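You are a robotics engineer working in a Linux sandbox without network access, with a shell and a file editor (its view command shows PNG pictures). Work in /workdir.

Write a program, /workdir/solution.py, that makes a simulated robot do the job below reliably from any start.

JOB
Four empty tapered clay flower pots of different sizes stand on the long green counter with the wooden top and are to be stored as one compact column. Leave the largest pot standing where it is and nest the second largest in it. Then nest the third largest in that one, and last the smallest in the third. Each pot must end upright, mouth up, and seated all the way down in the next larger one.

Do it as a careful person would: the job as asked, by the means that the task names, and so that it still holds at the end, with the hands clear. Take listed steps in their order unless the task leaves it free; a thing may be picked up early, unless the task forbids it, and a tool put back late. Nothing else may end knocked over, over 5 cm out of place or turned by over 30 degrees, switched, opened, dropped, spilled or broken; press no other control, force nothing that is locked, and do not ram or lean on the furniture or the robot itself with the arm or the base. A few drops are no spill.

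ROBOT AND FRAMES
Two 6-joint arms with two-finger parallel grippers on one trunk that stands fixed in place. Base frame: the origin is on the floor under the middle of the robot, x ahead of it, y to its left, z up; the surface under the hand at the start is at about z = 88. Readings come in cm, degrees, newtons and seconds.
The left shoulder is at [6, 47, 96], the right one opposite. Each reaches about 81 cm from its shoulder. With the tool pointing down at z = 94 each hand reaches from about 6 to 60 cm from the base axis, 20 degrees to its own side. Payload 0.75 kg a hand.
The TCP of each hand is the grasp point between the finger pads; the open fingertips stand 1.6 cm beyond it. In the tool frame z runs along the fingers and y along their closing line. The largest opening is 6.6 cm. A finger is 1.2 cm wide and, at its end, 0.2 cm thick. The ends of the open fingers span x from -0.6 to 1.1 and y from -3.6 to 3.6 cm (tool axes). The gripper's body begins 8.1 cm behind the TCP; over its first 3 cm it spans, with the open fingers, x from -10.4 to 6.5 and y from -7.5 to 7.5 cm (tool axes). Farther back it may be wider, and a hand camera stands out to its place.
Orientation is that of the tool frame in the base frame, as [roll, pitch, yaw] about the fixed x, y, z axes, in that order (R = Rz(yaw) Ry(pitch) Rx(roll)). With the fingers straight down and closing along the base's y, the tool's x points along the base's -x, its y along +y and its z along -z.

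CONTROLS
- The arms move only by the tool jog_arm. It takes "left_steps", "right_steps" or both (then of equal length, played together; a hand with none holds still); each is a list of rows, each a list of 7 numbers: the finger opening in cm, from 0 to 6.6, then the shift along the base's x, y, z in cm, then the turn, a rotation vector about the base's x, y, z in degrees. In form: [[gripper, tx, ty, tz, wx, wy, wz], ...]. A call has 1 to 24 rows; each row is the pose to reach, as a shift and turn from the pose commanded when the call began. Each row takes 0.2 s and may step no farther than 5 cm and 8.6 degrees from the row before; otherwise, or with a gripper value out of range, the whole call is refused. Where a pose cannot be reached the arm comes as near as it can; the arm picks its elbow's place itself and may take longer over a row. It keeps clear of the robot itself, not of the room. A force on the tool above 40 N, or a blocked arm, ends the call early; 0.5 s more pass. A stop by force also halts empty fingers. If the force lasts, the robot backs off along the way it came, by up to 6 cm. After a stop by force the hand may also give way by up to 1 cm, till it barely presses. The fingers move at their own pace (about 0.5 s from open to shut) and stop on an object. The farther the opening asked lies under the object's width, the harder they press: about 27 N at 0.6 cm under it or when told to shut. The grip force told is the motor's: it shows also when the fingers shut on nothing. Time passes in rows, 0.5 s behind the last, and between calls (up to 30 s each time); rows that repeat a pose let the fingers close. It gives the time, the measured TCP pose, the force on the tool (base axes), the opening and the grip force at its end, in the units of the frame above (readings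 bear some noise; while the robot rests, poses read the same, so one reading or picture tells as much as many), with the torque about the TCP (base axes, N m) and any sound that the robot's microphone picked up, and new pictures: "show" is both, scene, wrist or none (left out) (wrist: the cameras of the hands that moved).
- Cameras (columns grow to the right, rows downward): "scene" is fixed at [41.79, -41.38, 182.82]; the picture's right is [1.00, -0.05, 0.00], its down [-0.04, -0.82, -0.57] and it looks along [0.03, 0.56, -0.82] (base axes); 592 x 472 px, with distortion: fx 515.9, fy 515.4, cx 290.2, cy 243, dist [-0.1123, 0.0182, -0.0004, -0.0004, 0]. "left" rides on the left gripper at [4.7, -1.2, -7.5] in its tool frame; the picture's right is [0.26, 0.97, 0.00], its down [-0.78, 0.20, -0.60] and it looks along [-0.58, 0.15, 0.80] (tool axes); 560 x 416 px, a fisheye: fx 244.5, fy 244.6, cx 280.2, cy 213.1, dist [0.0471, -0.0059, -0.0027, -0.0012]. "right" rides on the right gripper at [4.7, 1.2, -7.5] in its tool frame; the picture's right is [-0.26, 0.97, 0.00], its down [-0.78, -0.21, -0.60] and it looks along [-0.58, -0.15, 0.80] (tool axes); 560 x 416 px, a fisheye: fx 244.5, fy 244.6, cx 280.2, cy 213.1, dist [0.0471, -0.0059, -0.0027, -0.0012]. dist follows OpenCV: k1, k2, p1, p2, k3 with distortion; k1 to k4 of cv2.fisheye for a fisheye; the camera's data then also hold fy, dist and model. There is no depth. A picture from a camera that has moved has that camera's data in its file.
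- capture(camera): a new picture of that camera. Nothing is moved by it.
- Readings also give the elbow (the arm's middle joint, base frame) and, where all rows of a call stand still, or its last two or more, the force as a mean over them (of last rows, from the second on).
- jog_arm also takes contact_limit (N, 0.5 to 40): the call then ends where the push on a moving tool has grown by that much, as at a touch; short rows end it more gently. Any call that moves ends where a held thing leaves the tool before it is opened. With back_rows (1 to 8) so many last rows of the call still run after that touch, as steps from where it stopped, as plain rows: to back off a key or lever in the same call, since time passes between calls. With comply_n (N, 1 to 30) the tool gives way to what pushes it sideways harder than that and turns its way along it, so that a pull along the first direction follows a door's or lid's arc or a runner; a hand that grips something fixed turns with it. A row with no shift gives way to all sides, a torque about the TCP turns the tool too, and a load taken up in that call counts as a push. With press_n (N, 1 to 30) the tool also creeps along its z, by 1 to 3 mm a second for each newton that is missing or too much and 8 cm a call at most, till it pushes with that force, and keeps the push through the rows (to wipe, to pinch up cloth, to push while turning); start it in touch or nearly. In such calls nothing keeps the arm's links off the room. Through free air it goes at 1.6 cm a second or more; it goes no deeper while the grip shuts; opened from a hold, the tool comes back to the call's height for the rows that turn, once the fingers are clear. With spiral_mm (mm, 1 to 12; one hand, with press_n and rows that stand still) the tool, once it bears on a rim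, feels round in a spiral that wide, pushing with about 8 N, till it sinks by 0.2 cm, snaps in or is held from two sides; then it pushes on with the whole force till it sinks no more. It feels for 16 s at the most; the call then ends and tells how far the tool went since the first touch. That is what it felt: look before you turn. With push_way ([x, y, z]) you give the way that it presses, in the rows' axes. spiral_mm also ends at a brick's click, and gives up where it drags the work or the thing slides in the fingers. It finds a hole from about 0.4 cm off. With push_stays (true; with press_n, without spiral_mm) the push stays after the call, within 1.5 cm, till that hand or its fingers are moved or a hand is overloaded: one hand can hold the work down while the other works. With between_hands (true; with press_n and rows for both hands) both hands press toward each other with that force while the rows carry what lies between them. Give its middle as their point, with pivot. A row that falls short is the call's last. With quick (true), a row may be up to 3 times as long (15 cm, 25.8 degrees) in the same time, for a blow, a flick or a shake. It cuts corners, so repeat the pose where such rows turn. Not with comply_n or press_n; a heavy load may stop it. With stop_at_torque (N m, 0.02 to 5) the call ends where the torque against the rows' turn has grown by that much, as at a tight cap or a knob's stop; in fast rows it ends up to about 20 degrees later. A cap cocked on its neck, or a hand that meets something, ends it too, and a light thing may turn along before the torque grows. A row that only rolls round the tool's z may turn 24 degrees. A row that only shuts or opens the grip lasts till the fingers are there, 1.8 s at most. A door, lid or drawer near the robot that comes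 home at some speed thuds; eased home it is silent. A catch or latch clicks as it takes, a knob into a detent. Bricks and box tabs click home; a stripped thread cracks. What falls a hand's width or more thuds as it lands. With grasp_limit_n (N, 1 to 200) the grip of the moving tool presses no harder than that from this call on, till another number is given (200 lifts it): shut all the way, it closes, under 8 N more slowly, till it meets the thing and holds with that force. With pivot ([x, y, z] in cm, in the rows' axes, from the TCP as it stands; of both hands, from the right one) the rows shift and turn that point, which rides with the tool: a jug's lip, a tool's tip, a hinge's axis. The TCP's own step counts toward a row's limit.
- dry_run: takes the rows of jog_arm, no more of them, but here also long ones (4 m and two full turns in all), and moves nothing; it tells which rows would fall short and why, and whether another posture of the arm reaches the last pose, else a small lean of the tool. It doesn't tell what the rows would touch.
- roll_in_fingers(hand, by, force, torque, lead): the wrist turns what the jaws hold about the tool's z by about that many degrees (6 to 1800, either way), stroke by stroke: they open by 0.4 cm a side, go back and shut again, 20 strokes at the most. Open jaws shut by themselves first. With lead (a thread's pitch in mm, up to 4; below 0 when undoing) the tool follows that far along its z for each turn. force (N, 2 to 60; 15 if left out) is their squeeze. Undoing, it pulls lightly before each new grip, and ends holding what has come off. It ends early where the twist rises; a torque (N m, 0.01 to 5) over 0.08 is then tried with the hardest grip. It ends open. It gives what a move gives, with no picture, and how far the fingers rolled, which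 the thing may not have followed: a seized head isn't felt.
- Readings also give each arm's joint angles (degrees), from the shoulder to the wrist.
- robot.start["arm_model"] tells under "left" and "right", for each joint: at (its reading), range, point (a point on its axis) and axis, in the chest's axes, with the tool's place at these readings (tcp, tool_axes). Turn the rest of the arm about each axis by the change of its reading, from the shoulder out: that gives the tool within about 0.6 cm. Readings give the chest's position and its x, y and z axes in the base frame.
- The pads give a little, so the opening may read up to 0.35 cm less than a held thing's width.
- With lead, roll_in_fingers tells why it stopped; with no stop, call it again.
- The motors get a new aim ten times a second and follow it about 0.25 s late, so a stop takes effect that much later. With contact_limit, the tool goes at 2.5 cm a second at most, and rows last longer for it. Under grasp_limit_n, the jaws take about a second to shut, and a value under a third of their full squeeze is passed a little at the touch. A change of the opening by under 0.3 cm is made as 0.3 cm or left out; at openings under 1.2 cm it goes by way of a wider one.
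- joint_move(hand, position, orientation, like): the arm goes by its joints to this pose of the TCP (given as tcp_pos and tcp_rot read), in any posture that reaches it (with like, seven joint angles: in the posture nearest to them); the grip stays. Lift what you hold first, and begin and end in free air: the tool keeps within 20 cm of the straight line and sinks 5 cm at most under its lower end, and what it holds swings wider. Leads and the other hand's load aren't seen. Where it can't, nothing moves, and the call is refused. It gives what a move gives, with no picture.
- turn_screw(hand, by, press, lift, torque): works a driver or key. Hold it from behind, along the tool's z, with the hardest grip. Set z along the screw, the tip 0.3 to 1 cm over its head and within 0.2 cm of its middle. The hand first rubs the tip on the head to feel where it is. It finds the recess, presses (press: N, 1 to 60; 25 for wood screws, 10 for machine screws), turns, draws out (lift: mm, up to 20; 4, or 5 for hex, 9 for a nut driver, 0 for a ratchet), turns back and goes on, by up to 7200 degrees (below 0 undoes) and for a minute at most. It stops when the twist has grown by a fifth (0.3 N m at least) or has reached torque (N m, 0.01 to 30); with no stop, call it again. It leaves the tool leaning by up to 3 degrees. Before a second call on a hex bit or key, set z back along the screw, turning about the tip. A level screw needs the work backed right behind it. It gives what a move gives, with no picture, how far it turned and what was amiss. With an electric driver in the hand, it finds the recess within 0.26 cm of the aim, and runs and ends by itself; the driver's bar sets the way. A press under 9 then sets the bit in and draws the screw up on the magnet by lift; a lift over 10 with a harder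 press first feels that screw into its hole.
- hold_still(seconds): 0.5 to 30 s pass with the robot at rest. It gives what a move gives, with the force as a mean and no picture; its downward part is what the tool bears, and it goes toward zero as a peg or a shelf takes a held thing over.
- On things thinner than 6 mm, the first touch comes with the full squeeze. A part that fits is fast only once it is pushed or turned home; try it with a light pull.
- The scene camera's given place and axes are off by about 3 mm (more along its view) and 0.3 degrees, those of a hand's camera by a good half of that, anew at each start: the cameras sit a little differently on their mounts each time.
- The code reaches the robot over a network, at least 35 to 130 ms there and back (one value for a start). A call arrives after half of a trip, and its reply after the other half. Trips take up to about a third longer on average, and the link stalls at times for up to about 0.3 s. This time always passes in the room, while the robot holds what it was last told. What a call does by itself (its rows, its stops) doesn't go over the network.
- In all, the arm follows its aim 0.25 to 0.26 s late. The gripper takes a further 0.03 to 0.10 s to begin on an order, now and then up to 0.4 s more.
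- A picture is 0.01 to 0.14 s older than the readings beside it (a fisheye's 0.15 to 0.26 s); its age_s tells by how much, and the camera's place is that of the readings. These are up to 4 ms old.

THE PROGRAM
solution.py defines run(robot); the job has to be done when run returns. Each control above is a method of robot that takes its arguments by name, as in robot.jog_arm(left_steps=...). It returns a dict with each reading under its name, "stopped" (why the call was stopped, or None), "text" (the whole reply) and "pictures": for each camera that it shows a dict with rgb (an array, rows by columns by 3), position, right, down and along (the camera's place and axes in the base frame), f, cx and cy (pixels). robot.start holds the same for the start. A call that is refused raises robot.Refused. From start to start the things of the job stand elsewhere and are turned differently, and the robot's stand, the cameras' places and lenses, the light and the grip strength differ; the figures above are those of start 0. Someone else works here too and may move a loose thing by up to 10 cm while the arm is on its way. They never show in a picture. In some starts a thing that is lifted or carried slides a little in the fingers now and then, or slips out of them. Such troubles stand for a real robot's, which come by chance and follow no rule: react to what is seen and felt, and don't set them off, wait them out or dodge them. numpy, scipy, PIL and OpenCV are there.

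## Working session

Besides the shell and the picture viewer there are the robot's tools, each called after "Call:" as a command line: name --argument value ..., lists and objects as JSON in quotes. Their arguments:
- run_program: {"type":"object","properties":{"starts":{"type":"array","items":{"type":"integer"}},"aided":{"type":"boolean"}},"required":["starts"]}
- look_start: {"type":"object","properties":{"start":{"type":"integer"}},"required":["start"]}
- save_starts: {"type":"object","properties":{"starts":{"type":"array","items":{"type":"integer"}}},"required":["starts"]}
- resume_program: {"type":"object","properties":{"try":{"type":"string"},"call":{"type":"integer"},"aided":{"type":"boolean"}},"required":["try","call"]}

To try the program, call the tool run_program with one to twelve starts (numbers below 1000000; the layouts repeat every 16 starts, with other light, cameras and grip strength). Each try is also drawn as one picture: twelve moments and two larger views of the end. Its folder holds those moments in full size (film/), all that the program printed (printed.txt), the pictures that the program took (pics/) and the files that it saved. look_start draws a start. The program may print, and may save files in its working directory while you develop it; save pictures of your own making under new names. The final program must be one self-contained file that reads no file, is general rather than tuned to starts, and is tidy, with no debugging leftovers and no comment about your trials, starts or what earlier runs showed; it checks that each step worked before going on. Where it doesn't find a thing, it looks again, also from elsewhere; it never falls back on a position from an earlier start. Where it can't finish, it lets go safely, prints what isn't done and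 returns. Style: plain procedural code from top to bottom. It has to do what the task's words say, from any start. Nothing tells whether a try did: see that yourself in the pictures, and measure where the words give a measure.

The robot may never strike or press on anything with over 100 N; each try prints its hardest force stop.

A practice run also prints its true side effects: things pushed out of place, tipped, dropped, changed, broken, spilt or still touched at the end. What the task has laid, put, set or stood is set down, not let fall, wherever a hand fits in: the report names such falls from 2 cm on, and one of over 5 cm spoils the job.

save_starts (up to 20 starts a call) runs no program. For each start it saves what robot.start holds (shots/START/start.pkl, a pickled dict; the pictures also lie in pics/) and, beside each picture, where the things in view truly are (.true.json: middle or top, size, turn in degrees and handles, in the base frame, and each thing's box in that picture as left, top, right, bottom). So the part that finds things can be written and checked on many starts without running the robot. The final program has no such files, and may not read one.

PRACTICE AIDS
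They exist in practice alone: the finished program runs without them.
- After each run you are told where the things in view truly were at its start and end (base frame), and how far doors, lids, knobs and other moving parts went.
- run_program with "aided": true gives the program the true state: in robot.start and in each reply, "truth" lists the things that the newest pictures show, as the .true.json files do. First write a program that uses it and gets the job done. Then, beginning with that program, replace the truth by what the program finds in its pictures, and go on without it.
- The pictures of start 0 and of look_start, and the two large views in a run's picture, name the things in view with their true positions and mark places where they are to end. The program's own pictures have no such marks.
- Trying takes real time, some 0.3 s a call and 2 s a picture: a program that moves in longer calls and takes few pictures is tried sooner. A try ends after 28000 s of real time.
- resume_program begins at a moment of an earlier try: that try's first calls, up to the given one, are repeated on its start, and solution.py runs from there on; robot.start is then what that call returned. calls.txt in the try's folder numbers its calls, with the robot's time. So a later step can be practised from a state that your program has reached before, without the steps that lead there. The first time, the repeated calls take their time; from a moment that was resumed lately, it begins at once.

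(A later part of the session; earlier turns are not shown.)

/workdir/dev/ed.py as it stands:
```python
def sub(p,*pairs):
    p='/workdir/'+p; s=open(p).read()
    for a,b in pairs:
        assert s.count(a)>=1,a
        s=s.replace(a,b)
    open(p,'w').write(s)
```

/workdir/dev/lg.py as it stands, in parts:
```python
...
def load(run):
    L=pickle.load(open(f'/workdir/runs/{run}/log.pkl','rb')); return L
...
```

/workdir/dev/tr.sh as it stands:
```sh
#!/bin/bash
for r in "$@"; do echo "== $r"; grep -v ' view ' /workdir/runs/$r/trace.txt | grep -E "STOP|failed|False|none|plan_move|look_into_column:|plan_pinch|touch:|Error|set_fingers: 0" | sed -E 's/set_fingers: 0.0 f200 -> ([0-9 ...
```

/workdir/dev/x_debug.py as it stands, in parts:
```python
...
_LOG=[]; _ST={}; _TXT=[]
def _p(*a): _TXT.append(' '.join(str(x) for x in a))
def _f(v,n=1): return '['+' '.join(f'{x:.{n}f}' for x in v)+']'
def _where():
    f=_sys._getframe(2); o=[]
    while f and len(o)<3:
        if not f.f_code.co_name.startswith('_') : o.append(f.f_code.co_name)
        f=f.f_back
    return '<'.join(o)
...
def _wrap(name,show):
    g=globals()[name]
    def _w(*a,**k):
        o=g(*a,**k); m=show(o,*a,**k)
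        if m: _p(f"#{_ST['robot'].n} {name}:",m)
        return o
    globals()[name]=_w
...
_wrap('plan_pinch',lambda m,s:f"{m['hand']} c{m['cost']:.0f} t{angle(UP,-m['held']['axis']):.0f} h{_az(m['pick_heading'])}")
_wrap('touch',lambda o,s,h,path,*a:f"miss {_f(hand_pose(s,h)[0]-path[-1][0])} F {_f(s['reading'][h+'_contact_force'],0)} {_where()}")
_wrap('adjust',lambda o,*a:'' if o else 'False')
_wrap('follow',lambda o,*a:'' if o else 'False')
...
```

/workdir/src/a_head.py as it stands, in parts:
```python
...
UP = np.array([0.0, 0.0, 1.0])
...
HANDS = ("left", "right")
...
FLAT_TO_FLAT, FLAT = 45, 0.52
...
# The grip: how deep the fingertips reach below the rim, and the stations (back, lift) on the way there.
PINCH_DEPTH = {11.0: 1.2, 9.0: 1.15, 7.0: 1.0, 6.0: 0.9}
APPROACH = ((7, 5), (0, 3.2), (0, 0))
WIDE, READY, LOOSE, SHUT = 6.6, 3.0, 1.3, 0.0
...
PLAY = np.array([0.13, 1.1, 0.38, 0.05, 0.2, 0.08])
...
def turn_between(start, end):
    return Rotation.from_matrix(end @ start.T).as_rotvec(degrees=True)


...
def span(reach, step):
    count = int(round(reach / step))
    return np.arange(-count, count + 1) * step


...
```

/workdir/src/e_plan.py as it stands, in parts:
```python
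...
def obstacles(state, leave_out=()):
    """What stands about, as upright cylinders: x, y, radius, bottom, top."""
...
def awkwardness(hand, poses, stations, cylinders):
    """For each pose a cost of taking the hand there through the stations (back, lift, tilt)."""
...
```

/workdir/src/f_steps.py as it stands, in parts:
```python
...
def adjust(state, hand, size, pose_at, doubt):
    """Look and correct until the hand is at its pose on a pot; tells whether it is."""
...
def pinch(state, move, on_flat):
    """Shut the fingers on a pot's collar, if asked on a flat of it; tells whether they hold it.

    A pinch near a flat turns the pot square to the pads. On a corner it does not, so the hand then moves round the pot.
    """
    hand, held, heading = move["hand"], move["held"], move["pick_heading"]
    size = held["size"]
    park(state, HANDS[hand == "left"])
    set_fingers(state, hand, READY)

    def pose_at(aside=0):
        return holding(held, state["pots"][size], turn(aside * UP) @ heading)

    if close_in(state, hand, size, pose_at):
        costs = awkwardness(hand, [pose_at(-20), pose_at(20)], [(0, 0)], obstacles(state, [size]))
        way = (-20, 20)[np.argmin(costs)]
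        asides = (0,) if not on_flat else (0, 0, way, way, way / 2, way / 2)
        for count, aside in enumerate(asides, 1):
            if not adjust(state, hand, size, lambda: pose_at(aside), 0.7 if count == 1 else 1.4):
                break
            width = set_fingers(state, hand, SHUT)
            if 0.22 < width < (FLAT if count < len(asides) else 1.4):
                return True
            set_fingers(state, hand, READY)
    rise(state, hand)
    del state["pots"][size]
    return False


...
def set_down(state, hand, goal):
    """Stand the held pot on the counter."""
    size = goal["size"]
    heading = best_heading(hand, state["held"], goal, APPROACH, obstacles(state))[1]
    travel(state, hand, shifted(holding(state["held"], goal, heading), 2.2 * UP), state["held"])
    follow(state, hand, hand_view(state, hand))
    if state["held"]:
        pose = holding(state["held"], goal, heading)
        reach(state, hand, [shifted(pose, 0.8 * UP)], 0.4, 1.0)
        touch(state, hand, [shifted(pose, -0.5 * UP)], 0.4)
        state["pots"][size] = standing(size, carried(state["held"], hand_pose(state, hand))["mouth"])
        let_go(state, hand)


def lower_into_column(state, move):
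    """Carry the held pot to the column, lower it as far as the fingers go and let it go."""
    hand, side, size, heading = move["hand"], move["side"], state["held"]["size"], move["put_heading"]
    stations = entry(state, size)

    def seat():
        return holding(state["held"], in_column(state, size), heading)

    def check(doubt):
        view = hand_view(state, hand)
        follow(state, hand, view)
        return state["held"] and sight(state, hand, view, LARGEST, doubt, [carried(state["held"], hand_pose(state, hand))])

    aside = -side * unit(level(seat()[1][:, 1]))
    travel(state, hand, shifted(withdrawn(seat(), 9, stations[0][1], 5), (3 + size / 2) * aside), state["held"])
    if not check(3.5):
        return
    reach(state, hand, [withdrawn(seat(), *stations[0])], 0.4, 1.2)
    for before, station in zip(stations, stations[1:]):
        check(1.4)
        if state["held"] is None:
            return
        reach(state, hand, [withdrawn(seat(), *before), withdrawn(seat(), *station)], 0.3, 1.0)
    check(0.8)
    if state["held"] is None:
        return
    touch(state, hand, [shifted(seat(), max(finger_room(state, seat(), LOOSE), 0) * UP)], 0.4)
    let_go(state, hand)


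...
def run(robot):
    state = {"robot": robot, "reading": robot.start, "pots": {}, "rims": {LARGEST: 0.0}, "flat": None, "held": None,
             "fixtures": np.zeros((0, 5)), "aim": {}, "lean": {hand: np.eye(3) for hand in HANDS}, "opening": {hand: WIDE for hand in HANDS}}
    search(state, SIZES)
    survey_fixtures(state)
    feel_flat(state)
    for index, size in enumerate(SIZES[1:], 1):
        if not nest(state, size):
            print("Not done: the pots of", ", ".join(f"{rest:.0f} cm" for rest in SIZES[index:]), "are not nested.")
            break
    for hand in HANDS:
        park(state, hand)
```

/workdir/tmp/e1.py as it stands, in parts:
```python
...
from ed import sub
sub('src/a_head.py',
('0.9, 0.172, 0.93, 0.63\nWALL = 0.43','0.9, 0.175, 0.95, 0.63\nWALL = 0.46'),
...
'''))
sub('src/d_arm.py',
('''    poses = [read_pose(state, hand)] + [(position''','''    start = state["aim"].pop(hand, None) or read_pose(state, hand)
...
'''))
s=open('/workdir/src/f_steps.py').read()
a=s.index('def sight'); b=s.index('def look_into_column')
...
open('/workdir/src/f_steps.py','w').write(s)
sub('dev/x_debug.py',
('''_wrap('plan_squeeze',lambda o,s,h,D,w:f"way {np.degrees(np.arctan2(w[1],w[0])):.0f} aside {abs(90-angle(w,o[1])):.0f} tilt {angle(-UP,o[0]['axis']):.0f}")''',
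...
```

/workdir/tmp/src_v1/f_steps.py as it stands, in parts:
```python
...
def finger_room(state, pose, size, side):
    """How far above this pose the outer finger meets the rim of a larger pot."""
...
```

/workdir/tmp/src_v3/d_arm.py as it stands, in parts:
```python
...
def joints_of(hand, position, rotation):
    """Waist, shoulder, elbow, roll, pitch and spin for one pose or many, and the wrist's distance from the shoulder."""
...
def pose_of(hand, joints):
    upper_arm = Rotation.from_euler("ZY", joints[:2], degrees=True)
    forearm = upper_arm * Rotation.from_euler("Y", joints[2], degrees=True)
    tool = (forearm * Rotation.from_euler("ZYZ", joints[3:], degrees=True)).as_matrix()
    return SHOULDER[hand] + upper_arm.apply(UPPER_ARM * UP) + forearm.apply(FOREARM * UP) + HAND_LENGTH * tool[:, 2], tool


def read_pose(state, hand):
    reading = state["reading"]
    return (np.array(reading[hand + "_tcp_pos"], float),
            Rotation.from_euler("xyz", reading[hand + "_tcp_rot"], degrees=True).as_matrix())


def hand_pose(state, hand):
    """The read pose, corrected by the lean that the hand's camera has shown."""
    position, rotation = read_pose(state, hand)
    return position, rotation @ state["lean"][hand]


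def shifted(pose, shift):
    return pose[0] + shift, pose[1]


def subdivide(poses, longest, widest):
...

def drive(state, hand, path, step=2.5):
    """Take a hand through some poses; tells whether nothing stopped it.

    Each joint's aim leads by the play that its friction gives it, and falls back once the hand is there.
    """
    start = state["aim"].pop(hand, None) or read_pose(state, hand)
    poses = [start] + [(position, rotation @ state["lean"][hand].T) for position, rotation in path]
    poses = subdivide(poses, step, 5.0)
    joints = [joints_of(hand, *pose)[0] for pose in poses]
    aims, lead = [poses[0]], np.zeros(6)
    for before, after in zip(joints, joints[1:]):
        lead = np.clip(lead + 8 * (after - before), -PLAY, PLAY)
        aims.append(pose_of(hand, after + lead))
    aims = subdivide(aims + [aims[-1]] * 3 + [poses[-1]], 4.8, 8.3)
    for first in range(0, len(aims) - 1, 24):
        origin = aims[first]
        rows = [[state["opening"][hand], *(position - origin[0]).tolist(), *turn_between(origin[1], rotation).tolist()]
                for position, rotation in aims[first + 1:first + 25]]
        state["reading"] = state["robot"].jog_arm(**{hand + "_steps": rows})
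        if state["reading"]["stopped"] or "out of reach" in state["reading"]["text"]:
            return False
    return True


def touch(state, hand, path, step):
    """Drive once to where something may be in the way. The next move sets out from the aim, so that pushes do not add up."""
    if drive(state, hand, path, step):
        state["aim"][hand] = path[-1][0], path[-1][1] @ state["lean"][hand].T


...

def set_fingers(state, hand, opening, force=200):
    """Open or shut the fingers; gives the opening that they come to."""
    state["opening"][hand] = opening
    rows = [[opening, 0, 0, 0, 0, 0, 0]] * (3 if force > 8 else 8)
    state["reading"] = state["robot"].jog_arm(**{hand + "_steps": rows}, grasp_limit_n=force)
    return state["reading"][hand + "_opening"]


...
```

```bash
cd /workdir; cat > dev/cz.py <<'E'
import pickle,sys,numpy as np
np.set_printoptions(suppress=True,precision=2,linewidth=220,floatmode='fixed')
L=pickle.load(open(f'/workdir/runs/{sys.argv[1]}/log.pkl','rb')); a,b=int(sys.argv[2]),int(sys.argv[3]); P={}
for e in L:
    if e[0]=='call':
        k,o=e[3],e[4]; h='left' if 'left_steps' in k else 'right'; rows=k.get(h+'_steps')
        p=np.array(o[h+'_tcp_pos']); j=np.array(o[h+'_joint angles'])[[0,1,3,4,5,6]]
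        if a<=e[1]<=b and h in P:
            if 'grasp_limit_n' in k: print(e[1],'fingers',o[h+'_opening'],p-P[h][0])
            else: print(e[1],len(rows),'cmd',np.array(rows[-1][1:4]),'got',p-P[h][0],'dJ',' '.join(f'{x:.1f}' for x in j-P[h][1]),'F',' '.join(f'{x:.0f}' for x in o[h+'_contact_force']),(o['stopped'] or '')[:30])
        P[h]=p,j
    elif e[0]=='fit' and P and a<=L[e[1]][1]<=b: print('   fit d',e[7]['mouth']-e[2]['mouth'],f"m{e[7]['match']:.2f} n{e[7]['support']:.0f}")
print(j)
E
python dev/cz.py 016_start8 118 160;  python dev/cz.py 016_start0 168 184
```

```text
   fit d [-0.13  0.14  0.16] m1.00 n101
119 fingers 0.58 [0.02 0.00 0.01]
120 fingers 2.99 [ 0.03 -0.04  0.00]
   fit d [ 0.19 -0.14  0.00] m0.99 n97
122 fingers 0.58 [-0.03  0.03 -0.01]
123 fingers 2.95 [-0.02  0.02 -0.01]
   fit d [0.03 0.01 0.01] m1.00 n97
125 9 cmd [-0.60 -0.58  0.07] got [-0.60 -0.57  0.51] dJ -5.8 -1.8 0.7 13.3 1.7 -33.8 F 0 -0 1 
126 5 cmd [ 0.00 -0.01 -0.44] got [ 0.04 -0.08 -0.85] dJ 0.2 1.5 0.0 -0.9 -0.2 0.6 F 2 -2 -6 
127 5 cmd [-0.04  0.07  0.41] got [-0.02  0.10  0.90] dJ 0.2 -1.6 0.1 0.0 0.0 0.2 F -4 -3 -1 
   fit d [-0.22  0.12 -0.17] m0.98 n99
129 5 cmd [-0.20  0.08 -0.61] got [-0.36  0.10 -1.08] dJ 0.0 1.9 -0.2 0.8 0.9 -0.1 F -4 -3 -5 
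130 5 cmd [ 0.16 -0.02  0.47] got [0.21 0.15 0.76] dJ -0.1 -1.0 -0.1 0.5 -0.3 -1.2 F -4 -3 0 
131 5 cmd [-0.05 -0.17 -0.29] got [-0.10 -0.24 -0.79] dJ -0.1 1.2 -0.1 -0.4 0.4 0.7 F -1 2 -7 
   fit d [-0.01 -0.05 -0.05] m0.99 n94
133 5 cmd [0.04 0.03 0.45] got [0.06 0.00 1.01] dJ -0.1 -1.7 0.0 -0.2 0.2 0.4 F 1 0 1 
134 5 cmd [-0.02  0.03 -0.56] got [-0.11  0.09 -0.95] dJ 0.2 1.7 -0.1 0.4 0.1 -0.6 F 3 2 -3 
135 5 cmd [ 0.09 -0.06  0.39] got [ 0.11 -0.11  0.92] dJ -0.2 -1.6 0.0 -0.2 0.0 0.2 F -6 -3 -0 
   fit d [ 0.02 -0.01  0.06] m0.95 n90
137 fingers 0.65 [ 0.02  0.00 -0.01]
138 fingers 2.95 [ 0.02 -0.02  0.00]
   fit d [ 0.09 -0.01 -0.00] m0.97 n92
140 5 cmd [ 0.03  0.04 -0.46] got [ 0.03  0.06 -0.93] dJ 0.0 1.7 0.0 0.4 -0.2 -0.2 F 5 1 -1 
141 5 cmd [ 0.00 -0.02  0.47] got [-0.01  0.09  0.89] dJ 0.0 -1.7 0.2 0.3 -0.2 -0.3 F 0 0 1 
142 5 cmd [ 0.01 -0.11 -0.42] got [ 0.01 -0.22 -0.97] dJ -0.3 1.7 -0.1 -0.3 0.2 -0.1 F 3 4 -4 
   fit d [-0.00  0.03 -0.02] m0.98 n90
144 5 cmd [0.00 0.14 0.54] got [-0.11  0.18  0.97] dJ 0.4 -1.6 -0.1 0.0 0.3 0.5 F -4 -1 1 
145 5 cmd [ 0.11 -0.04 -0.43] got [ 0.20 -0.17 -0.85] dJ -0.5 1.6 -0.1 0.1 -0.1 -0.6 F -6 -4 -7 
146 5 cmd [-0.09  0.13  0.42] got [-0.16  0.31  0.75] dJ 0.7 -1.3 -0.1 -0.1 0.1 0.4 F -7 -1 -5 
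   fit d [ 0.03 -0.01 -0.01] m0.97 n96
148 5 cmd [ 0.10 -0.20 -0.32] got [ 0.15 -0.28 -0.59] dJ -0.7 1.1 0.0 0.2 0.1 -0.4 F -3 -0 -7 
149 5 cmd [-0.05  0.08  0.27] got [0.05 0.15 0.85] dJ -0.1 -1.4 0.0 0.7 -0.2 -0.5 F 3 3 3 
150 5 cmd [-0.10 -0.07 -0.58] got [-0.24 -0.20 -1.03] dJ 0.0 1.4 0.3 -0.3 0.2 0.2 F 3 2 -1 
   fit d [-0.03  0.02 -0.03] m0.97 n89
152 fingers 0.72 [0.05 0.02 0.05]
153 fingers 3.02 [0.06 0.02 0.02]
   fit d [-0.19 -0.06 -0.01] m0.98 n97
155 7 cmd [0.14 0.41 0.32] got [0.14 0.48 0.56] dJ 3.4 -0.9 -0.1 -6.5 -1.3 17.2 F -4 0 -3 
156 5 cmd [ 0.00 -0.07 -0.24] got [-0.06 -0.17 -0.76] dJ -0.3 1.4 -0.1 0.1 0.3 0.1 F -2 -0 -7 
157 5 cmd [0.06 0.10 0.52] got [0.10 0.20 0.99] dJ 0.2 -1.7 0.0 0.0 -0.3 -0.3 F -9 -4 -4 
   fit d [ 0.14 -0.09  0.09] m0.99 n98
159 5 cmd [ 0.10 -0.19 -0.39] got [ 0.14 -0.22 -0.85] dJ -0.4 1.5 -0.1 0.1 0.0 -0.7 F -0 1 -4 
160 5 cmd [-0.04  0.03  0.46] got [ 0.02 -0.02  0.86] dJ 0.0 -1.4 0.0 -0.1 0.2 0.4 F -7 -2 -3 
[  1.90 -31.20 104.60  -2.00  95.70   1.00]
168 7 cmd [ 0.99 -0.56  0.08] got [ 1.09 -0.47 -0.16] dJ 1.7 -0.3 0.5 -9.0 -5.4 14.1 F 8 -10 -1 
169 5 cmd [-0.10 -0.09  0.24] got [-0.08 -0.13  0.12] dJ 0.1 0.0 0.0 0.4 -0.3 0.0 F 12 -17 1 
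   fit d [ 0.18  0.07 -0.10] m0.90 n69
171 fingers 0.68 [-0.03  0.00  0.03]
172 fingers 2.97 [ 0.01 -0.01  0.02]
   fit d [ 0.19 -0.50 -0.01] m0.97 n65
174 5 cmd [ 0.37 -0.38 -0.05] got [ 0.31 -0.40  1.07] dJ -0.1 1.0 -3.8 -0.2 2.0 0.3 F -19 24 -5 
175 6 cmd [ 0.06  0.02 -1.12] got [ 0.15  0.10 -1.44] dJ 0.0 1.2 -0.1 -0.8 0.0 0.9 F -16 22 -4 
176 5 cmd [-0.09 -0.08  0.32] got [ 0.05 -0.09 -0.37] dJ 0.0 0.0 1.1 0.8 -1.6 -0.8 F 18 -22 2 
   fit d [-0.00 -0.03 -0.12] m0.92 n68
178 5 cmd [0.02 0.03 0.69] got [-0.11  0.17  0.55] dJ 0.0 0.0 -1.6 -1.2 2.4 1.2 F -11 15 -5 
179 5 cmd [-0.03 -0.19  0.04] got [-0.07 -0.20  0.32] dJ 0.0 0.0 -0.3 0.6 -0.2 -0.4 F 7 -7 1 
180 5 cmd [ 0.04  0.01 -0.28] got [-0.09 -0.09  0.32] dJ 0.1 0.2 -1.0 -0.5 0.8 0.6 F -18 22 -5 
   fit d [-0.01 -0.02  0.35] m0.91 n78
182 5 cmd [-0.04  0.16  0.58] got [ 0.07  0.10 -0.41] dJ 0.0 -0.1 0.7 -0.3 -0.5 0.2 F -12 16 -4 stopped in row 4 (left hand): 
   fit d [-0.01  0.04 -0.23] m0.91 n74
184 fingers 0.77 [-0.03  0.01  0.01]
[  5.50 -31.30 104.60  -0.50  95.20   6.10]
```

```bash
cd /workdir; python - <<'E'
import sys; sys.path.insert(0,'dev')
from ed import sub
s=open('src/d_arm.py').read()
a=s.index('def drive'); b=s.index('def set_fingers')
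s=s[:a]+'''def drive(state, hand, path, step=2.5, free=True):
    """Take a hand through some poses; tells whether nothing stopped it.

    Each joint's aim leads by the play that its friction gives it, and falls back to the middle of that play once the
    hand is there. What a short move in free air misses by tells how wide the play is.
    """
    start = state["aim"].pop(hand, None) or read_pose(state, hand)
    poses = subdivide([start] + [(position, rotation @ state["lean"][hand].T) for position, rotation in path], step, 5.0)
    joints = [joints_of(hand, *pose)[0] for pose in poses]
    aims, lead, (low, high) = [start], np.zeros(6), state["play"][hand]
    for before, after in zip(joints, joints[1:]):
        lead = np.clip(lead + 8 * (after - before), low, high)
        aims.append(pose_of(hand, after + lead))
    middle = (low + high) / 2
    aims = subdivide(aims + [aims[-1]] * 3 + [pose_of(hand, joints[-1] + middle)], 4.8, 8.3)
    for first in range(0, len(aims) - 1, 24):
        origin = aims[first]
        rows = [[state["opening"][hand], *(position - origin[0]).tolist(), *turn_between(origin[1], rotation).tolist()]
                for position, rotation in aims[first + 1:first + 25]]
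        state["reading"] = state["robot"].jog_arm(**{hand + "_steps": rows})
        if state["reading"]["stopped"] or "out of reach" in state["reading"]["text"]:
            return False
    if not free:
        state["aim"][hand] = poses[-1]
    elif np.linalg.norm(poses[-1][0] - start[0]) < 2:
        miss = joints_of(hand, *read_pose(state, hand))[0] - joints[-1]
        low, high = low + miss * (lead > low), high + miss * (lead < high)
    state["play"][hand] = np.clip(low - middle, -2.2 * PLAY, 0), np.clip(high - middle, 0, 2.2 * PLAY)
    return True


def reach(state, hand, path, within=0.3, step=2.5):
    """Drive along a path and correct what the readings show of the rest; tells whether the hand is there."""
    goal = path[-1]
    for _ in range(3):
        if not drive(state, hand, path, step):
            return False
        (position, rotation), path = hand_pose(state, hand), [goal]
        miss = np.linalg.norm(goal[0] - position)
        if miss < within and np.linalg.norm(turn_between(rotation, goal[1])) < 2:
            break
    return miss < within + 0.5


'''+s[b:]
open('src/d_arm.py','w').write(s)
sub('src/a_head.py',('{11.0: 1.2, 9.0: 1.15, 7.0: 1.0, 6.0: 0.9}','{11.0: 1.1, 9.0: 0.95, 7.0: 0.7, 6.0: 0.7}'))
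sub('src/f_steps.py',
('touch(state, hand, [shifted(pose, -0.5 * UP)], 0.4)','drive(state, hand, [shifted(pose, -0.5 * UP)], 0.4, free=False)'),
('touch(state, hand, [shifted(seat(), max(finger_room(state, seat(), LOOSE), 0) * UP)], 0.4)','drive(state, hand, [shifted(seat(), max(finger_room(state, seat(), LOOSE), 0) * UP)], 0.4, free=False)'),
('"aim": {},','"aim": {}, "play": {hand: (-PLAY, PLAY) for hand in HANDS},'),
('''        way = (-20, 20)[np.argmin(costs)]
        asides = (0,) if not on_flat else (0, 0, way, way, way / 2, way / 2)
        for count, aside in enumerate(asides, 1):
            if not adjust(state, hand, size, lambda: pose_at(aside), 0.7 if count == 1 else 1.4):
                break
            width = set_fingers(state, hand, SHUT)
            if 0.22 < width < (FLAT if count < len(asides) else 1.4):
                return True
            set_fingers(state, hand, READY)
''','''        aside, doubt, misfit = 0, 0.7, 0
        for tries_left in range(6 if on_flat else 0, -1, -1):
            if not adjust(state, hand, size, lambda: pose_at(aside), doubt):
                break
            width = set_fingers(state, hand, SHUT)
            if 0.22 < width < (FLAT if tries_left else 1.4):
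                return True
            set_fingers(state, hand, READY)
            if width > 0.22:
                apart = np.abs((asides - aside + FLAT_TO_FLAT / 2) % FLAT_TO_FLAT - FLAT_TO_FLAT / 2)
                misfit = 0.4 * misfit + (apart - min((width - 0.4) / 0.018, 19)) ** 2
                aside, doubt = asides[np.argmin(misfit + costs)], 1.4
'''),
('''        costs = awkwardness(hand, [pose_at(-20), pose_at(20)], [(0, 0)], obstacles(state, [size]))
''','''        asides = span(24, 2)
        costs = awkwardness(hand, [pose_at(aside) for aside in asides], [(0, 0)], obstacles(state, [size]))
'''))
s=open('dev/x_debug.py').read()
a=s.index("_wrap('touch'"); b=s.index("_wrap('adjust'")
s=s[:a]+'''_dr=drive
def drive(s,h,path,step=2.5,free=True):
    p0=hand_pose(s,h)[0]; o=_dr(s,h,path,step,free); m=hand_pose(s,h)[0]-path[-1][0]
    _LOG.append(('drive',_ST['robot'].n,h,path[-1][0]-p0,m,s['play'][h],free,_where()))
    if not free: _p(f"#{_ST['robot'].n} touch: miss {_f(m)} F {_f(s['reading'][h+'_contact_force'],0)} {_where()}")
    return o
'''+s[b:]
open('dev/x_debug.py','w').write(s)
E
cat > dev/t_drive.py <<'E'
import pickle,sys,glob,numpy as np
for f in sorted(sum([glob.glob(f'/workdir/runs/{a}*/log.pkl') for a in sys.argv[1:]],[])):
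    L=pickle.load(open(f,'rb')); r=f.split('/')[-2]; D=[e for e in L if e[0]=='drive' and e[6]]
    sh=[e for e in D if np.linalg.norm(e[3])<2]; lo=[e for e in D if 2<=np.linalg.norm(e[3])<10]
    q=lambda X:f"n{len(X)} z {np.sqrt(np.mean([e[4][2]**2 for e in X])):.2f} max {max(abs(e[4][2]) for e in X):.1f} xy {np.sqrt(np.mean([e[4][:2]@e[4][:2] for e in X])):.2f}"
    print(r,'short',q(sh),'| mid',q(lo),'| half play',{h:np.round((e[5][1]-e[5][0])/2,2)[:3].tolist() for h in('left','right') for e in D if e[2]==h})
E
python build.py dev/x_debug.py
```

```text
1144 lines
```

Call:
run_program --starts '[8,0,2,4,5,7]' --aided true

```text
start 8: the program ran to its end; ended at 189 s after 127 calls; force stops 0; side effects: none; picture: runs/018_start8/film.png
truly, at the start (base frame, cm): clay pot middle [32.8, 4.8, 92.0], turned -7.0 degrees; clay pot top [46.6, -5.0, 88.5], turned 82.0 degrees; clay pot middle [50.2, -28.8, 91.1], turned 179.0 degrees; clay pot top [32.8, 4.8, 88.5], turned -7.0 degrees; clay pot middle [36.1, -31.2, 90.7], turned -96.0 degrees; clay pot top [50.2, -28.8, 88.5], turned 179.0 degrees; batter jug middle [36.9, 39.8, 93.0], turned 30.0 degrees; waffle iron lid middle [47.8, 67.0, 98.0], turned to -0.0 degrees (shut 0.0, open 105.0); waffle iron middle [49.5, 67.0, 92.7], turned -90.0 degrees; coffee mill crank middle [65.6, -33.8, 109.5], turned to 0.0 degrees (shut 0.0, open 360.0); clay pot middle [46.6, -5.0, 92.9], turned 82.0 degrees; cream jug middle [62.6, 32.6, 94.0], turned 10.0 degrees
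truly, at the end (base frame, cm): clay pot middle [46.8, -5.3, 92.9], turned -55.0 degrees; clay pot top [46.8, -5.3, 88.5], turned 80.0 degrees; clay pot middle [46.8, -5.3, 92.6], turned 170.0 degrees; clay pot top [46.8, -5.3, 89.4], turned -55.0 degrees; clay pot middle [46.8, -5.3, 94.0], turned -55.0 degrees; clay pot top [46.8, -5.3, 89.9], turned 170.0 degrees; batter jug middle [36.9, 39.8, 93.0], turned 30.0 degrees; waffle iron lid middle [47.8, 67.0, 98.0], turned to -0.0 degrees (shut 0.0, open 105.0); kettle lid middle [55.1, -68.5, 109.5], turned to -0.0 degrees (shut 0.0, open 82.0); waffle iron middle [49.5, 67.0, 92.7], turned -90.0 degrees; kettle switch middle [45.4, -73.7, 91.8], turned to 0.0 degrees (shut 0.0, open 14.0); coffee mill crank middle [65.6, -33.8, 109.5], turned to 0.0 degrees (shut 0.0, open 360.0); kettle middle [55.0, -71.3, 99.4], turned -90.0 degrees; slice of bread middle [32.4, -78.0, 88.7]; kettle base middle [55.0, -68.2, 89.1], turned -90.0 degrees; cream jug middle [62.6, 32.6, 94.0], turned 10.0 degrees
truly, parts that move: waffle iron lid turns from 0 (shut) to 105 (open) degrees: -0 at the start, -0 to -0 on the way, -0 at the end; coffee mill crank turns from 0 (shut) to 360 (open) degrees: 0 at the start, 0 to 0 on the way, 0 at the end; Bougies drawer slides from 0 (shut) to 409 (open) mm: 0 at the start, 0 to 0 on the way, 0 at the end; kettle lid turns from 0 (shut) to 82 (open) degrees: -0 at the start, -0 to -0 on the way, -0 at the end; Bouchons drawer slides from 0 (shut) to 409 (open) mm: 0 at the start, 0 to 0 on the way, 0 at the end; Moules drawer slides from 0 (shut) to 409 (open) mm: 0 at the start, 0 to 0 on the way, 0 at the end; waffle iron switch turns from 0 (shut) to 48 (open) degrees: 0 at the start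, 0 to 0 on the way, 0 at the end; Serviettes drawer slides from 0 (shut) to 409 (open) mm: 0 at the start, 0 to 0 on the way, 0 at the end

start 0: the program ran to its end; ended at 252 s after 150 calls; force stops 0; side effects: none; picture: runs/018_start0/film.png
truly, at the start (base frame, cm): clay pot middle [38.8, 6.1, 92.0], turned 137.0 degrees; clay pot top [58.9, 3.8, 88.5], turned 113.0 degrees; clay pot middle [67.5, -15.3, 91.1], turned -100.0 degrees; clay pot top [38.8, 6.1, 88.5], turned 137.0 degrees; clay pot middle [43.6, -11.6, 90.7], turned -49.0 degrees; clay pot top [67.5, -15.3, 88.5], turned -100.0 degrees; batter jug middle [41.9, 54.8, 93.0], turned 30.0 degrees; coffee mill crank middle [70.5, -18.8, 109.5], turned to 0.0 degrees (shut 0.0, open 360.0); clay pot middle [58.9, 3.8, 92.9], turned 113.0 degrees
truly, at the end (base frame, cm): clay pot middle [59.0, 2.9, 92.9], turned 102.0 degrees; clay pot top [59.0, 2.9, 88.5], turned 102.0 degrees; clay pot middle [59.0, 2.9, 92.6], turned -78.0 degrees; clay pot top [58.9, 2.9, 89.4], turned 102.0 degrees; clay pot middle [59.0, 2.9, 94.0], turned -33.0 degrees; clay pot top [58.9, 2.9, 89.9], turned -78.0 degrees; batter jug middle [41.9, 54.8, 93.0], turned 30.0 degrees; slice of bread middle [37.4, -63.0, 88.7]; kettle lid middle [60.1, -53.5, 109.5], turned to -0.0 degrees (shut 0.0, open 82.0); kettle switch middle [50.3, -58.7, 91.8], turned to 0.0 degrees (shut 0.0, open 14.0); kettle middle [60.0, -56.3, 99.4], turned -90.0 degrees; kettle base middle [60.0, -53.2, 89.1], turned -90.0 degrees; slice of bread middle [37.4, -78.0, 88.7]
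truly, parts that move: coffee mill crank turns from 0 (shut) to 360 (open) degrees: 0 at the start, 0 to 0 on the way, 0 at the end; Bougies drawer slides from 0 (shut) to 409 (open) mm: 0 at the start, 0 to 0 on the way, 0 at the end; kettle lid turns from 0 (shut) to 82 (open) degrees: -0 at the start, -0 to -0 on the way, -0 at the end; kettle switch turns from 0 (shut) to 14 (open) degrees: 0 at the start, 0 to 0 on the way, 0 at the end; Bouchons drawer slides from 0 (shut) to 409 (open) mm: 0 at the start, 0 to 0 on the way, 0 at the end; Moules drawer slides from 0 (shut) to 409 (open) mm: 0 at the start, 0 to 0 on the way, 0 at the end

start 2: the program ran to its end; ended at 200 s after 140 calls; force stops 0; side effects: none; picture: runs/018_start2/film.png
truly, at the start (base frame, cm): clay pot middle [34.2, 8.9, 92.0], turned 96.0 degrees; clay pot middle [65.6, -35.4, 91.1], turned -61.0 degrees; clay pot top [34.2, 8.9, 88.5], turned 96.0 degrees; clay pot middle [47.5, -32.4, 90.7], turned 107.0 degrees; clay pot top [65.6, -35.4, 88.5], turned -61.0 degrees; batter jug middle [41.9, 39.8, 93.0], turned 30.0 degrees; waffle iron lid middle [52.8, 67.0, 98.0], turned to -0.0 degrees (shut 0.0, open 105.0); clay pot middle [53.8, -7.7, 92.9], turned 18.0 degrees; waffle iron middle [54.5, 67.0, 92.7], turned -90.0 degrees
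truly, at the end (base frame, cm): clay pot middle [35.4, 2.6, 92.0], turned 97.0 degrees; clay pot top [54.4, -6.9, 88.5], turned 29.0 degrees; clay pot top [35.4, 2.6, 88.5], turned 97.0 degrees; clay pot middle [54.5, -6.8, 92.9], turned 118.0 degrees; clay pot top [54.5, -6.8, 89.0], turned -17.0 degrees; batter jug middle [41.9, 39.8, 93.0], turned 30.0 degrees; waffle iron lid middle [52.8, 67.0, 98.0], turned to -0.0 degrees (shut 0.0, open 105.0); kettle lid middle [60.1, -68.5, 109.5], turned to -0.0 degrees (shut 0.0, open 82.0); waffle iron middle [54.5, 67.0, 92.7], turned -90.0 degrees; slice of bread middle [37.4, -78.0, 88.7]; kettle switch middle [50.4, -73.7, 91.8], turned to 0.0 degrees (shut 0.0, open 14.0); kettle middle [60.0, -71.3, 99.4], turned -90.0 degrees; coffee mill crank middle [70.6, -33.8, 109.5], turned to 0.0 degrees (shut 0.0, open 360.0)
truly, parts that move: waffle iron lid turns from 0 (shut) to 105 (open) degrees: -0 at the start, -0 to -0 on the way, -0 at the end; kettle lid turns from 0 (shut) to 82 (open) degrees: -0 at the start, -0 to -0 on the way, -0 at the end; kettle switch turns from 0 (shut) to 14 (open) degrees: 0 at the start, 0 to 0 on the way, 0 at the end; coffee mill crank turns from 0 (shut) to 360 (open) degrees: 0 at the start, 0 to 0 on the way, 0 at the end; Bougies drawer slides from 0 (shut) to 409 (open) mm: 0 at the start, 0 to 0 on the way, 0 at the end; Bouchons drawer slides from 0 (shut) to 409 (open) mm: 0 at the start, 0 to 0 on the way, 0 at the end; Serviettes drawer slides from 0 (shut) to 409 (open) mm: 0 at the start, 0 to 0 on the way, 0 at the end; Moules drawer slides from 0 (shut) to 409 (open) mm: 0 at the start, 0 to 0 on the way, 0 at the end

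start 4: the program ran to its end; ended at 207 s after 127 calls; force stops 0; side effects: none; picture: runs/018_start4/film.png
truly, at the start (base frame, cm): clay pot middle [33.7, 1.9, 92.0], turned -3.0 degrees; clay pot middle [66.2, -16.6, 91.1], turned -90.0 degrees; clay pot top [33.7, 1.9, 88.5], turned -3.0 degrees; clay pot middle [40.4, -10.9, 90.7], turned 79.0 degrees; clay pot top [66.2, -16.6, 88.5], turned -90.0 degrees; batter jug middle [41.9, 44.8, 93.0], turned 30.0 degrees; clay pot middle [52.5, 0.2, 92.9], turned 113.0 degrees; waffle iron lid middle [52.8, 72.0, 98.0], turned to -0.0 degrees (shut 0.0, open 105.0); waffle iron middle [54.5, 72.0, 92.7], turned -90.0 degrees
truly, at the end (base frame, cm): clay pot middle [50.8, 2.0, 92.9], turned 8.0 degrees; clay pot top [50.8, 2.0, 88.5], turned 143.0 degrees; clay pot middle [50.8, 2.0, 92.6], turned -37.0 degrees; clay pot top [50.8, 2.0, 89.4], turned 8.0 degrees; clay pot middle [50.8, 2.0, 94.0], turned 98.0 degrees; clay pot top [50.8, 2.0, 89.9], turned -37.0 degrees; batter jug middle [41.9, 44.8, 93.0], turned 30.0 degrees; kettle lid middle [60.1, -63.5, 109.5], turned to -0.0 degrees (shut 0.0, open 82.0); slice of bread middle [37.4, -73.0, 88.7]; waffle iron lid middle [52.8, 72.0, 98.0], turned to -0.0 degrees (shut 0.0, open 105.0); kettle middle [60.0, -66.3, 99.4], turned -90.0 degrees; kettle base middle [60.0, -63.2, 89.1], turned -90.0 degrees; waffle iron middle [54.5, 72.0, 92.7], turned -90.0 degrees
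truly, parts that move: waffle iron lid turns from 0 (shut) to 105 (open) degrees: -0 at the start, -0 to -0 on the way, -0 at the end; coffee mill crank turns from 0 (shut) to 360 (open) degrees: 0 at the start, 0 to 0 on the way, 0 at the end; Bougies drawer slides from 0 (shut) to 409 (open) mm: 0 at the start, 0 to 0 on the way, 0 at the end; kettle lid turns from 0 (shut) to 82 (open) degrees: -0 at the start, -0 to -0 on the way, -0 at the end; Bouchons drawer slides from 0 (shut) to 409 (open) mm: 0 at the start, 0 to 0 on the way, 0 at the end; kettle switch turns from 0 (shut) to 14 (open) degrees: 0 at the start, 0 to 0 on the way, 0 at the end; Moules drawer slides from 0 (shut) to 409 (open) mm: 0 at the start, 0 to 0 on the way, 0 at the end; waffle iron switch turns from 0 (shut) to 48 (open) degrees: 0 at the start, 0 to 0 on the way, 0 at the end

start 5: the program ran to its end; ended at 240 s after 153 calls; force stops 0; side effects: none; picture: runs/018_start5/film.png
truly, at the start (base frame, cm): clay pot middle [36.6, 15.0, 92.0], turned 40.0 degrees; clay pot middle [57.0, -12.5, 91.1], turned 159.0 degrees; clay pot top [36.6, 15.0, 88.5], turned 40.0 degrees; clay pot middle [38.8, -5.9, 90.7], turned 25.0 degrees; clay pot top [57.0, -12.5, 88.5], turned 159.0 degrees; clay pot middle [54.9, 0.4, 92.9], turned -89.0 degrees
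truly, at the end (base frame, cm): clay pot middle [55.4, -0.2, 92.9], turned 41.0 degrees; clay pot top [55.4, -0.2, 88.5], turned -94.0 degrees; clay pot middle [55.4, -0.2, 92.6], turned 176.0 degrees; clay pot top [55.4, -0.2, 89.4], turned 41.0 degrees; clay pot middle [55.4, -0.2, 94.0], turned 41.0 degrees; clay pot top [55.4, -0.2, 89.9], turned 176.0 degrees; slice of bread middle [37.4, -63.0, 88.7]; kettle lid middle [60.1, -53.5, 109.5], turned to -0.0 degrees (shut 0.0, open 82.0); kettle switch middle [50.4, -58.7, 91.8], turned to 0.0 degrees (shut 0.0, open 14.0); kettle middle [60.0, -56.3, 99.4], turned -90.0 degrees; slice of bread middle [37.4, -78.0, 88.7]; kettle base middle [60.0, -53.2, 89.1], turned -90.0 degrees
truly, parts that move: coffee mill crank turns from 0 (shut) to 360 (open) degrees: 0 at the start, 0 to 0 on the way, 0 at the end; kettle lid turns from 0 (shut) to 82 (open) degrees: -0 at the start, -0 to -0 on the way, -0 at the end; Bougies drawer slides from 0 (shut) to 409 (open) mm: 0 at the start, 0 to 0 on the way, 0 at the end; kettle switch turns from 0 (shut) to 14 (open) degrees: 0 at the start, 0 to 0 on the way, 0 at the end; Moules drawer slides from 0 (shut) to 409 (open) mm: 0 at the start, 0 to 0 on the way, 0 at the end; Bouchons drawer slides from 0 (shut) to 409 (open) mm: 0 at the start, 0 to 0 on the way, 0 at the end; Serviettes drawer slides from 0 (shut) to 409 (open) mm: 0 at the start, 0 to 0 on the way, 0 at the end
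Not done: the pot of 9 cm is in the column, but not all the way down.

start 7: the program ran to its end; ended at 178 s after 111 calls; force stops 0; side effects: none; picture: runs/018_start7/film.png
truly, at the start (base frame, cm): clay pot middle [37.6, -3.9, 92.0], turned -115.0 degrees; clay pot top [50.7, -10.3, 88.5], turned 92.0 degrees; clay pot middle [63.9, -33.9, 91.1], turned -96.0 degrees; clay pot top [37.6, -3.9, 88.5], turned -115.0 degrees; clay pot middle [36.1, -21.4, 90.7], turned -45.0 degrees; clay pot top [63.9, -33.9, 88.5], turned -96.0 degrees; batter jug middle [41.9, 39.8, 93.0], turned 30.0 degrees; clay pot middle [50.7, -10.3, 92.9], turned 92.0 degrees; waffle iron lid middle [52.8, 67.0, 98.0], turned to -0.0 degrees (shut 0.0, open 105.0); waffle iron middle [54.5, 67.0, 92.7], turned -90.0 degrees; coffee mill crank middle [70.5, -33.8, 109.5], turned to 0.0 degrees (shut 0.0, open 360.0)
truly, at the end (base frame, cm): clay pot middle [51.3, -10.6, 92.9], turned -94.0 degrees; clay pot top [51.3, -10.6, 88.5], turned 86.0 degrees; clay pot middle [51.3, -10.6, 92.6], turned -94.0 degrees; clay pot top [51.3, -10.6, 89.4], turned -94.0 degrees; clay pot middle [51.3, -10.6, 94.0], turned -49.0 degrees; clay pot top [51.3, -10.6, 89.9], turned -94.0 degrees; batter jug middle [41.9, 39.8, 93.0], turned 30.0 degrees; waffle iron lid middle [52.8, 67.0, 98.0], turned to -0.0 degrees (shut 0.0, open 105.0); kettle lid middle [60.1, -68.5, 109.5], turned to -0.0 degrees (shut 0.0, open 82.0); waffle iron middle [54.5, 67.0, 92.7], turned -90.0 degrees; slice of bread middle [37.4, -78.0, 88.7]; kettle middle [60.0, -71.3, 99.4], turned -90.0 degrees; coffee mill crank middle [70.5, -33.8, 109.5], turned to 0.0 degrees (shut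 0.0, open 360.0)
truly, parts that move: waffle iron lid turns from 0 (shut) to 105 (open) degrees: -0 at the start, -0 to -0 on the way, -0 at the end; coffee mill crank turns from 0 (shut) to 360 (open) degrees: 0 at the start, 0 to 0 on the way, 0 at the end; Bougies drawer slides from 0 (shut) to 409 (open) mm: 0 at the start, 0 to 0 on the way, 0 at the end; Moules drawer slides from 0 (shut) to 409 (open) mm: 0 at the start, 0 to 0 on the way, 0 at the end; Bouchons drawer slides from 0 (shut) to 409 (open) mm: 0 at the start, 0 to 0 on the way, 0 at the end; waffle iron switch turns from 0 (shut) to 48 (open) degrees: 0 at the start, 0 to 0 on the way, 0 at the end; kettle lid turns from 0 (shut) to 82 (open) degrees: -0 at the start, -0 to -0 on the way, -0 at the end
Not done: the pot of 6 cm is in the column, but not all the way down.
```

```bash
cd /workdir; python dev/t_drive.py 018; dev/tr.sh 018_start2 018_start4 018_start5 018_start7; python dev/t_pinch.py 018
```

```text
018_start0 short n32 z 0.25 max 0.7 xy 0.14 | mid n30 z 0.38 max 0.8 xy 0.25 | half play {'left': [0.07, 1.51, 0.37], 'right': [0.2, 1.17, 0.59]}
018_start2 short n35 z 0.27 max 0.7 xy 0.14 | mid n20 z 0.44 max 1.2 xy 0.23 | half play {'right': [0.05, 0.86, 0.08]}
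018_start4 short n22 z 0.23 max 0.6 xy 0.17 | mid n24 z 0.33 max 1.0 xy 0.19 | half play {'left': [0.05, 0.72, 0.38], 'right': [0.03, 0.77, 0.34]}
018_start5 short n36 z 0.25 max 0.6 xy 0.19 | mid n28 z 0.41 max 1.1 xy 0.19 | half play {'left': [0.19, 0.88, 0.17], 'right': [0.09, 1.21, 0.52]}
018_start7 short n15 z 0.25 max 0.6 xy 0.11 | mid n25 z 0.33 max 0.5 xy 0.20 | half play {'right': [0.16, 0.71, 0.01]}
018_start8 short n24 z 0.16 max 0.5 xy 0.15 | mid n25 z 0.37 max 1.1 xy 0.23 | half play {'right': [0.05, 0.73, 0.61]}
== 018_start2
#7 plan_pinch: right c12 t30 h66
w0.71@66 w0.42@48 
#25 plan_move: 9.0 right t33 s1 c12 h84>48 nest True goal [54.7 -7.8 98.4]
w0.43@84 
#42 STOP stopped in row 8 (right hand): the held thing left the tool; the commanded pose is now the measured one | stopped in row 8 (right hand): the 
#42 reach: failed miss [-18.4 13.6 -9.3] travel
#42 travel: failed
#43 follow: False
#47 look_into_column: 9.0 [-0.49 -0.25 -1.16] true [-19.1 9.5 -1.8] col [54.5 -6.9]y29 t0 dyaw -22
#47 plan_move: 7.0 right t48 s1 c20 h12>48 nest True goal [55.2 -7.5 96.7]
w0.52@12 w0.76@18 w0.41@-0 
#87 touch: miss [0.1 0.0 0.0] F [11 8 1] lower_into_column
#92 look_into_column: 7.0 [-0.24 -0.06 -2.87] true [0.1 0.0 -3.1] col [54.4 -6.9]y29 t0 dyaw -1
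#92 plan_move: 6.0 right t30 s1 c12 h24>48 nest True goal [55.3 -7.4 95.6]
w0.67@24 w0.64@10 w0.41@40 
#133 touch: miss [0.1 0.0 -0.5] F [13 10 2] lower_into_column
#138 look_into_column: 6.0 [-0.30 -0.13 -1.90] true [0.1 0.1 -2.2] col [54.4 -6.9]y29 t0 dyaw -1
== 018_start4
#4 plan_pinch: left c15 t39 h-66
w0.56@-66 w0.42@-58 
#24 plan_move: 9.0 left t33 s-1 c12 h-66>-58 nest True goal [50.5 2.5 98.7]
w0.42@-66 
#43 follow: False
#46 follow: False
#47 touch: miss [0.0 -0.2 0.1] F [12 -12 4] lower_into_column
#52 look_into_column: 9.0 [0.10 -0.00 -0.77] true [0.0 0.1 -0.9] col [50.8 2.0]y142 t0 dyaw 0
#52 plan_move: 7.0 right t45 s-1 c17 h6>32 nest True goal [50.9 2.3 97.3]
w0.8@6 w0.53@-12 w0.38@-18 
#92 touch: miss [0.3 -0.0 0.3] F [8 8 0] lower_into_column
#97 look_into_column: 7.0 [0.14 0.10 -2.18] true [0.0 0.0 -2.1] col [50.8 2.1]y142 t0 dyaw 0
#97 plan_move: 6.0 left t42 s-1 c15 h-66>-58 nest True goal [51.2 2.4 96.5]
w0.38@-66 
#120 touch: miss [0.0 -0.1 0.2] F [11 -11 3] lower_into_column
#125 look_into_column: 6.0 [-0.04 0.01 -1.05] true [0.0 0.0 -1.2] col [50.8 2.0]y143 t1 dyaw 0
== 018_start5
#6 plan_pinch: right c17 t45 h60
w0.43@60 
#20 plan_move: 9.0 left t45 s1 c17 h-42>-30 nest True goal [54.6 0.2 99.4]
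w0.41@-42 
#39 sight: False
#45 touch: miss [-0.0 0.0 0.0] F [-1 0 2] lower_into_column
#51 look_into_column: 9.0 [-0.37 0.06 -0.51] true [0.0 0.0 -0.9] col [55.4 -0.2]y-93 t0 dyaw 0
#51 plan_move: 7.0 right t48 s1 c18 h36>60 nest True goal [55.9 0.3 97.7]
w0.7@36 w0.38@52 
#85 touch: miss [0.1 0.1 -0.6] F [3 2 -3] lower_into_column
#90 look_into_column: 7.0 [-0.11 -0.17 -1.92] true [0.1 0.0 -2.1] col [55.3 -0.2]y-94 t0 dyaw 0
#90 plan_move: 6.0 left t48 s1 c17 h-54>-30 nest True goal [56.2 -0.0 97.2]
w0.65@-54 w0.73@-68 w0.57@-42 w0.51@-50 
#145 follow: False
#146 touch: miss [0.1 -0.0 0.3] F [-1 -1 1] lower_into_column
#151 look_into_column: 6.0 [-0.21 0.14 -1.03] true [0.0 0.0 -1.2] col [55.4 -0.2]y-94 t0 dyaw 0
== 018_start7
#5 plan_pinch: right c7 t21 h18
w0.4@18 
#18 plan_move: 9.0 right t21 s1 c7 h60>63 nest True goal [51.1 -10.7 98.9]
w0.71@60 w0.4@42 
#45 touch: miss [0.1 0.0 0.1] F [-2 -2 -4] lower_into_column
#50 look_into_column: 9.0 [-0.07 0.01 -0.67] true [0.0 0.0 -0.9] col [51.3 -10.6]y86 t0 dyaw 0
#50 plan_move: 7.0 right t33 s1 c16 h36>63 nest True goal [51.6 -10.7 97.3]
w0.71@36 w0.37@54 
#76 touch: miss [0.1 0.1 0.2] F [6 6 1] lower_into_column
#81 look_into_column: 7.0 [-0.01 -0.05 -1.75] true [0.0 0.0 -2.1] col [51.3 -10.6]y86 t0 dyaw 0
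#81 plan_move: 6.0 right t21 s-1 c7 h36>18 nest True goal [51.6 -11.0 96.1]
w0.37@36 
#104 touch: miss [0.1 0.1 0.1] F [-2 -2 -2] lower_into_column
#109 look_into_column: 6.0 [-0.18 -0.07 -0.70] true [0.0 0.0 -1.2] col [51.3 -10.6]y86 t0 dyaw 0

0180   11 t46 tip 0.7,-5.2,-1.2 roll 0: [0.42 10>-0 d0.7]
0180   9 t47 tip 0.5,-4.4,-0.9 roll 0: [0.73 -12>-15 d0.1] [0.42 12>-1 d0.9]
0180   7 t50 tip 0.4,3.2,-0.7 roll 0: [0.88 -17>-19 d-0.0] [0.40 4>-1 d0.2]
0180   6 t47 tip 0.2,-2.9,-0.6 roll -0: [0.37 -5>-0 d-0.0]
0182   11 t30 tip 0.2,5.3,-1.2 roll -0: [0.71 20>15 d-0.4] [0.42 -13>2 d1.3]
0182   9 t32 tip 0.4,4.1,-0.9 roll 0: [0.43 -10>-0 d0.7]
0182   7 t47 tip 0.4,3.3,-0.5 roll -0: [0.52 -6>-4 d0.2] [0.76 -10>-11 d0.1] [0.41 7>4 d-0.1]
0182   6 t28 tip 0.3,2.9,-0.8 roll -0: [0.67 16>18 d0.1] [0.64 -13>-8 d0.2] [0.41 6>3 d-0.3]
0184   11 t38 tip 0.4,-5.2,-1.1 roll 0: [0.56 21>-8 d-1.2] [0.42 -15>-2 d-1.2]
0184   9 t32 tip 0.3,-4.3,-0.7 roll -0: [0.42 -4>-2 d-0.2]
0184   7 t45 tip 0.3,-3.3,-0.6 roll 0: [0.80 17>17 d0.1] [0.53 -11>-8 d-0.2] [0.38 -2>-2 d0.1]
0184   6 t41 tip 0.2,-2.7,-0.7 roll -0: [0.38 -12>-1 d-0.4]
0185   11 t46 tip 0.3,5.3,-1.0 roll -0: [0.43 9>2 d-0.6]
0185   9 t45 tip 0.4,4.1,-0.9 roll -0: [0.41 15>-0 d-0.8]
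0185   7 t48 tip 0.3,3.4,-0.6 roll -0: [0.70 10>16 d0.3] [0.38 0>2 d0.1]
0185   6 t44 tip 0.7,2.8,-0.8 roll 0: [0.65 11>11 d0.0] [0.73 -21>18 d-0.2] [0.57 -8>-10 d0.1] [0.51 -3>-8 d-0.2]
0187   11 t21 tip -0.0,-5.4,-1.2 roll -0: [0.40 6>0 d0.5]
0187   9 t20 tip 0.2,4.3,-1.0 roll 0: [0.71 -18>-22 d-0.2] [0.40 -4>-1 d0.3]
0187   7 t33 tip 0.3,3.3,-0.6 roll -0: [0.71 -20>20 d-0.3] [0.37 2>-1 d-0.1]
0187   6 t20 tip 0.3,-2.9,-0.6 roll 0: [0.37 -13>-0 d-0.5]
0188   11 t22 tip -0.1,-5.1,-1.2 roll -0: [0.43 2>0 d0.1]
0188   9 t22 tip 0.4,-4.1,-0.9 roll 0: [0.76 -20>19 d0.7] [0.40 0>0 d0.4]
0188   7 t20 tip 0.4,-3.3,-0.6 roll -0: [0.40 4>-1 d0.1]
0188   6 t19 tip 0.2,2.6,-0.8 roll 0: [0.58 -13>-11 d0.2] [0.68 -22>-18 d0.2] [0.40 -2>-2 d-0.0]
```

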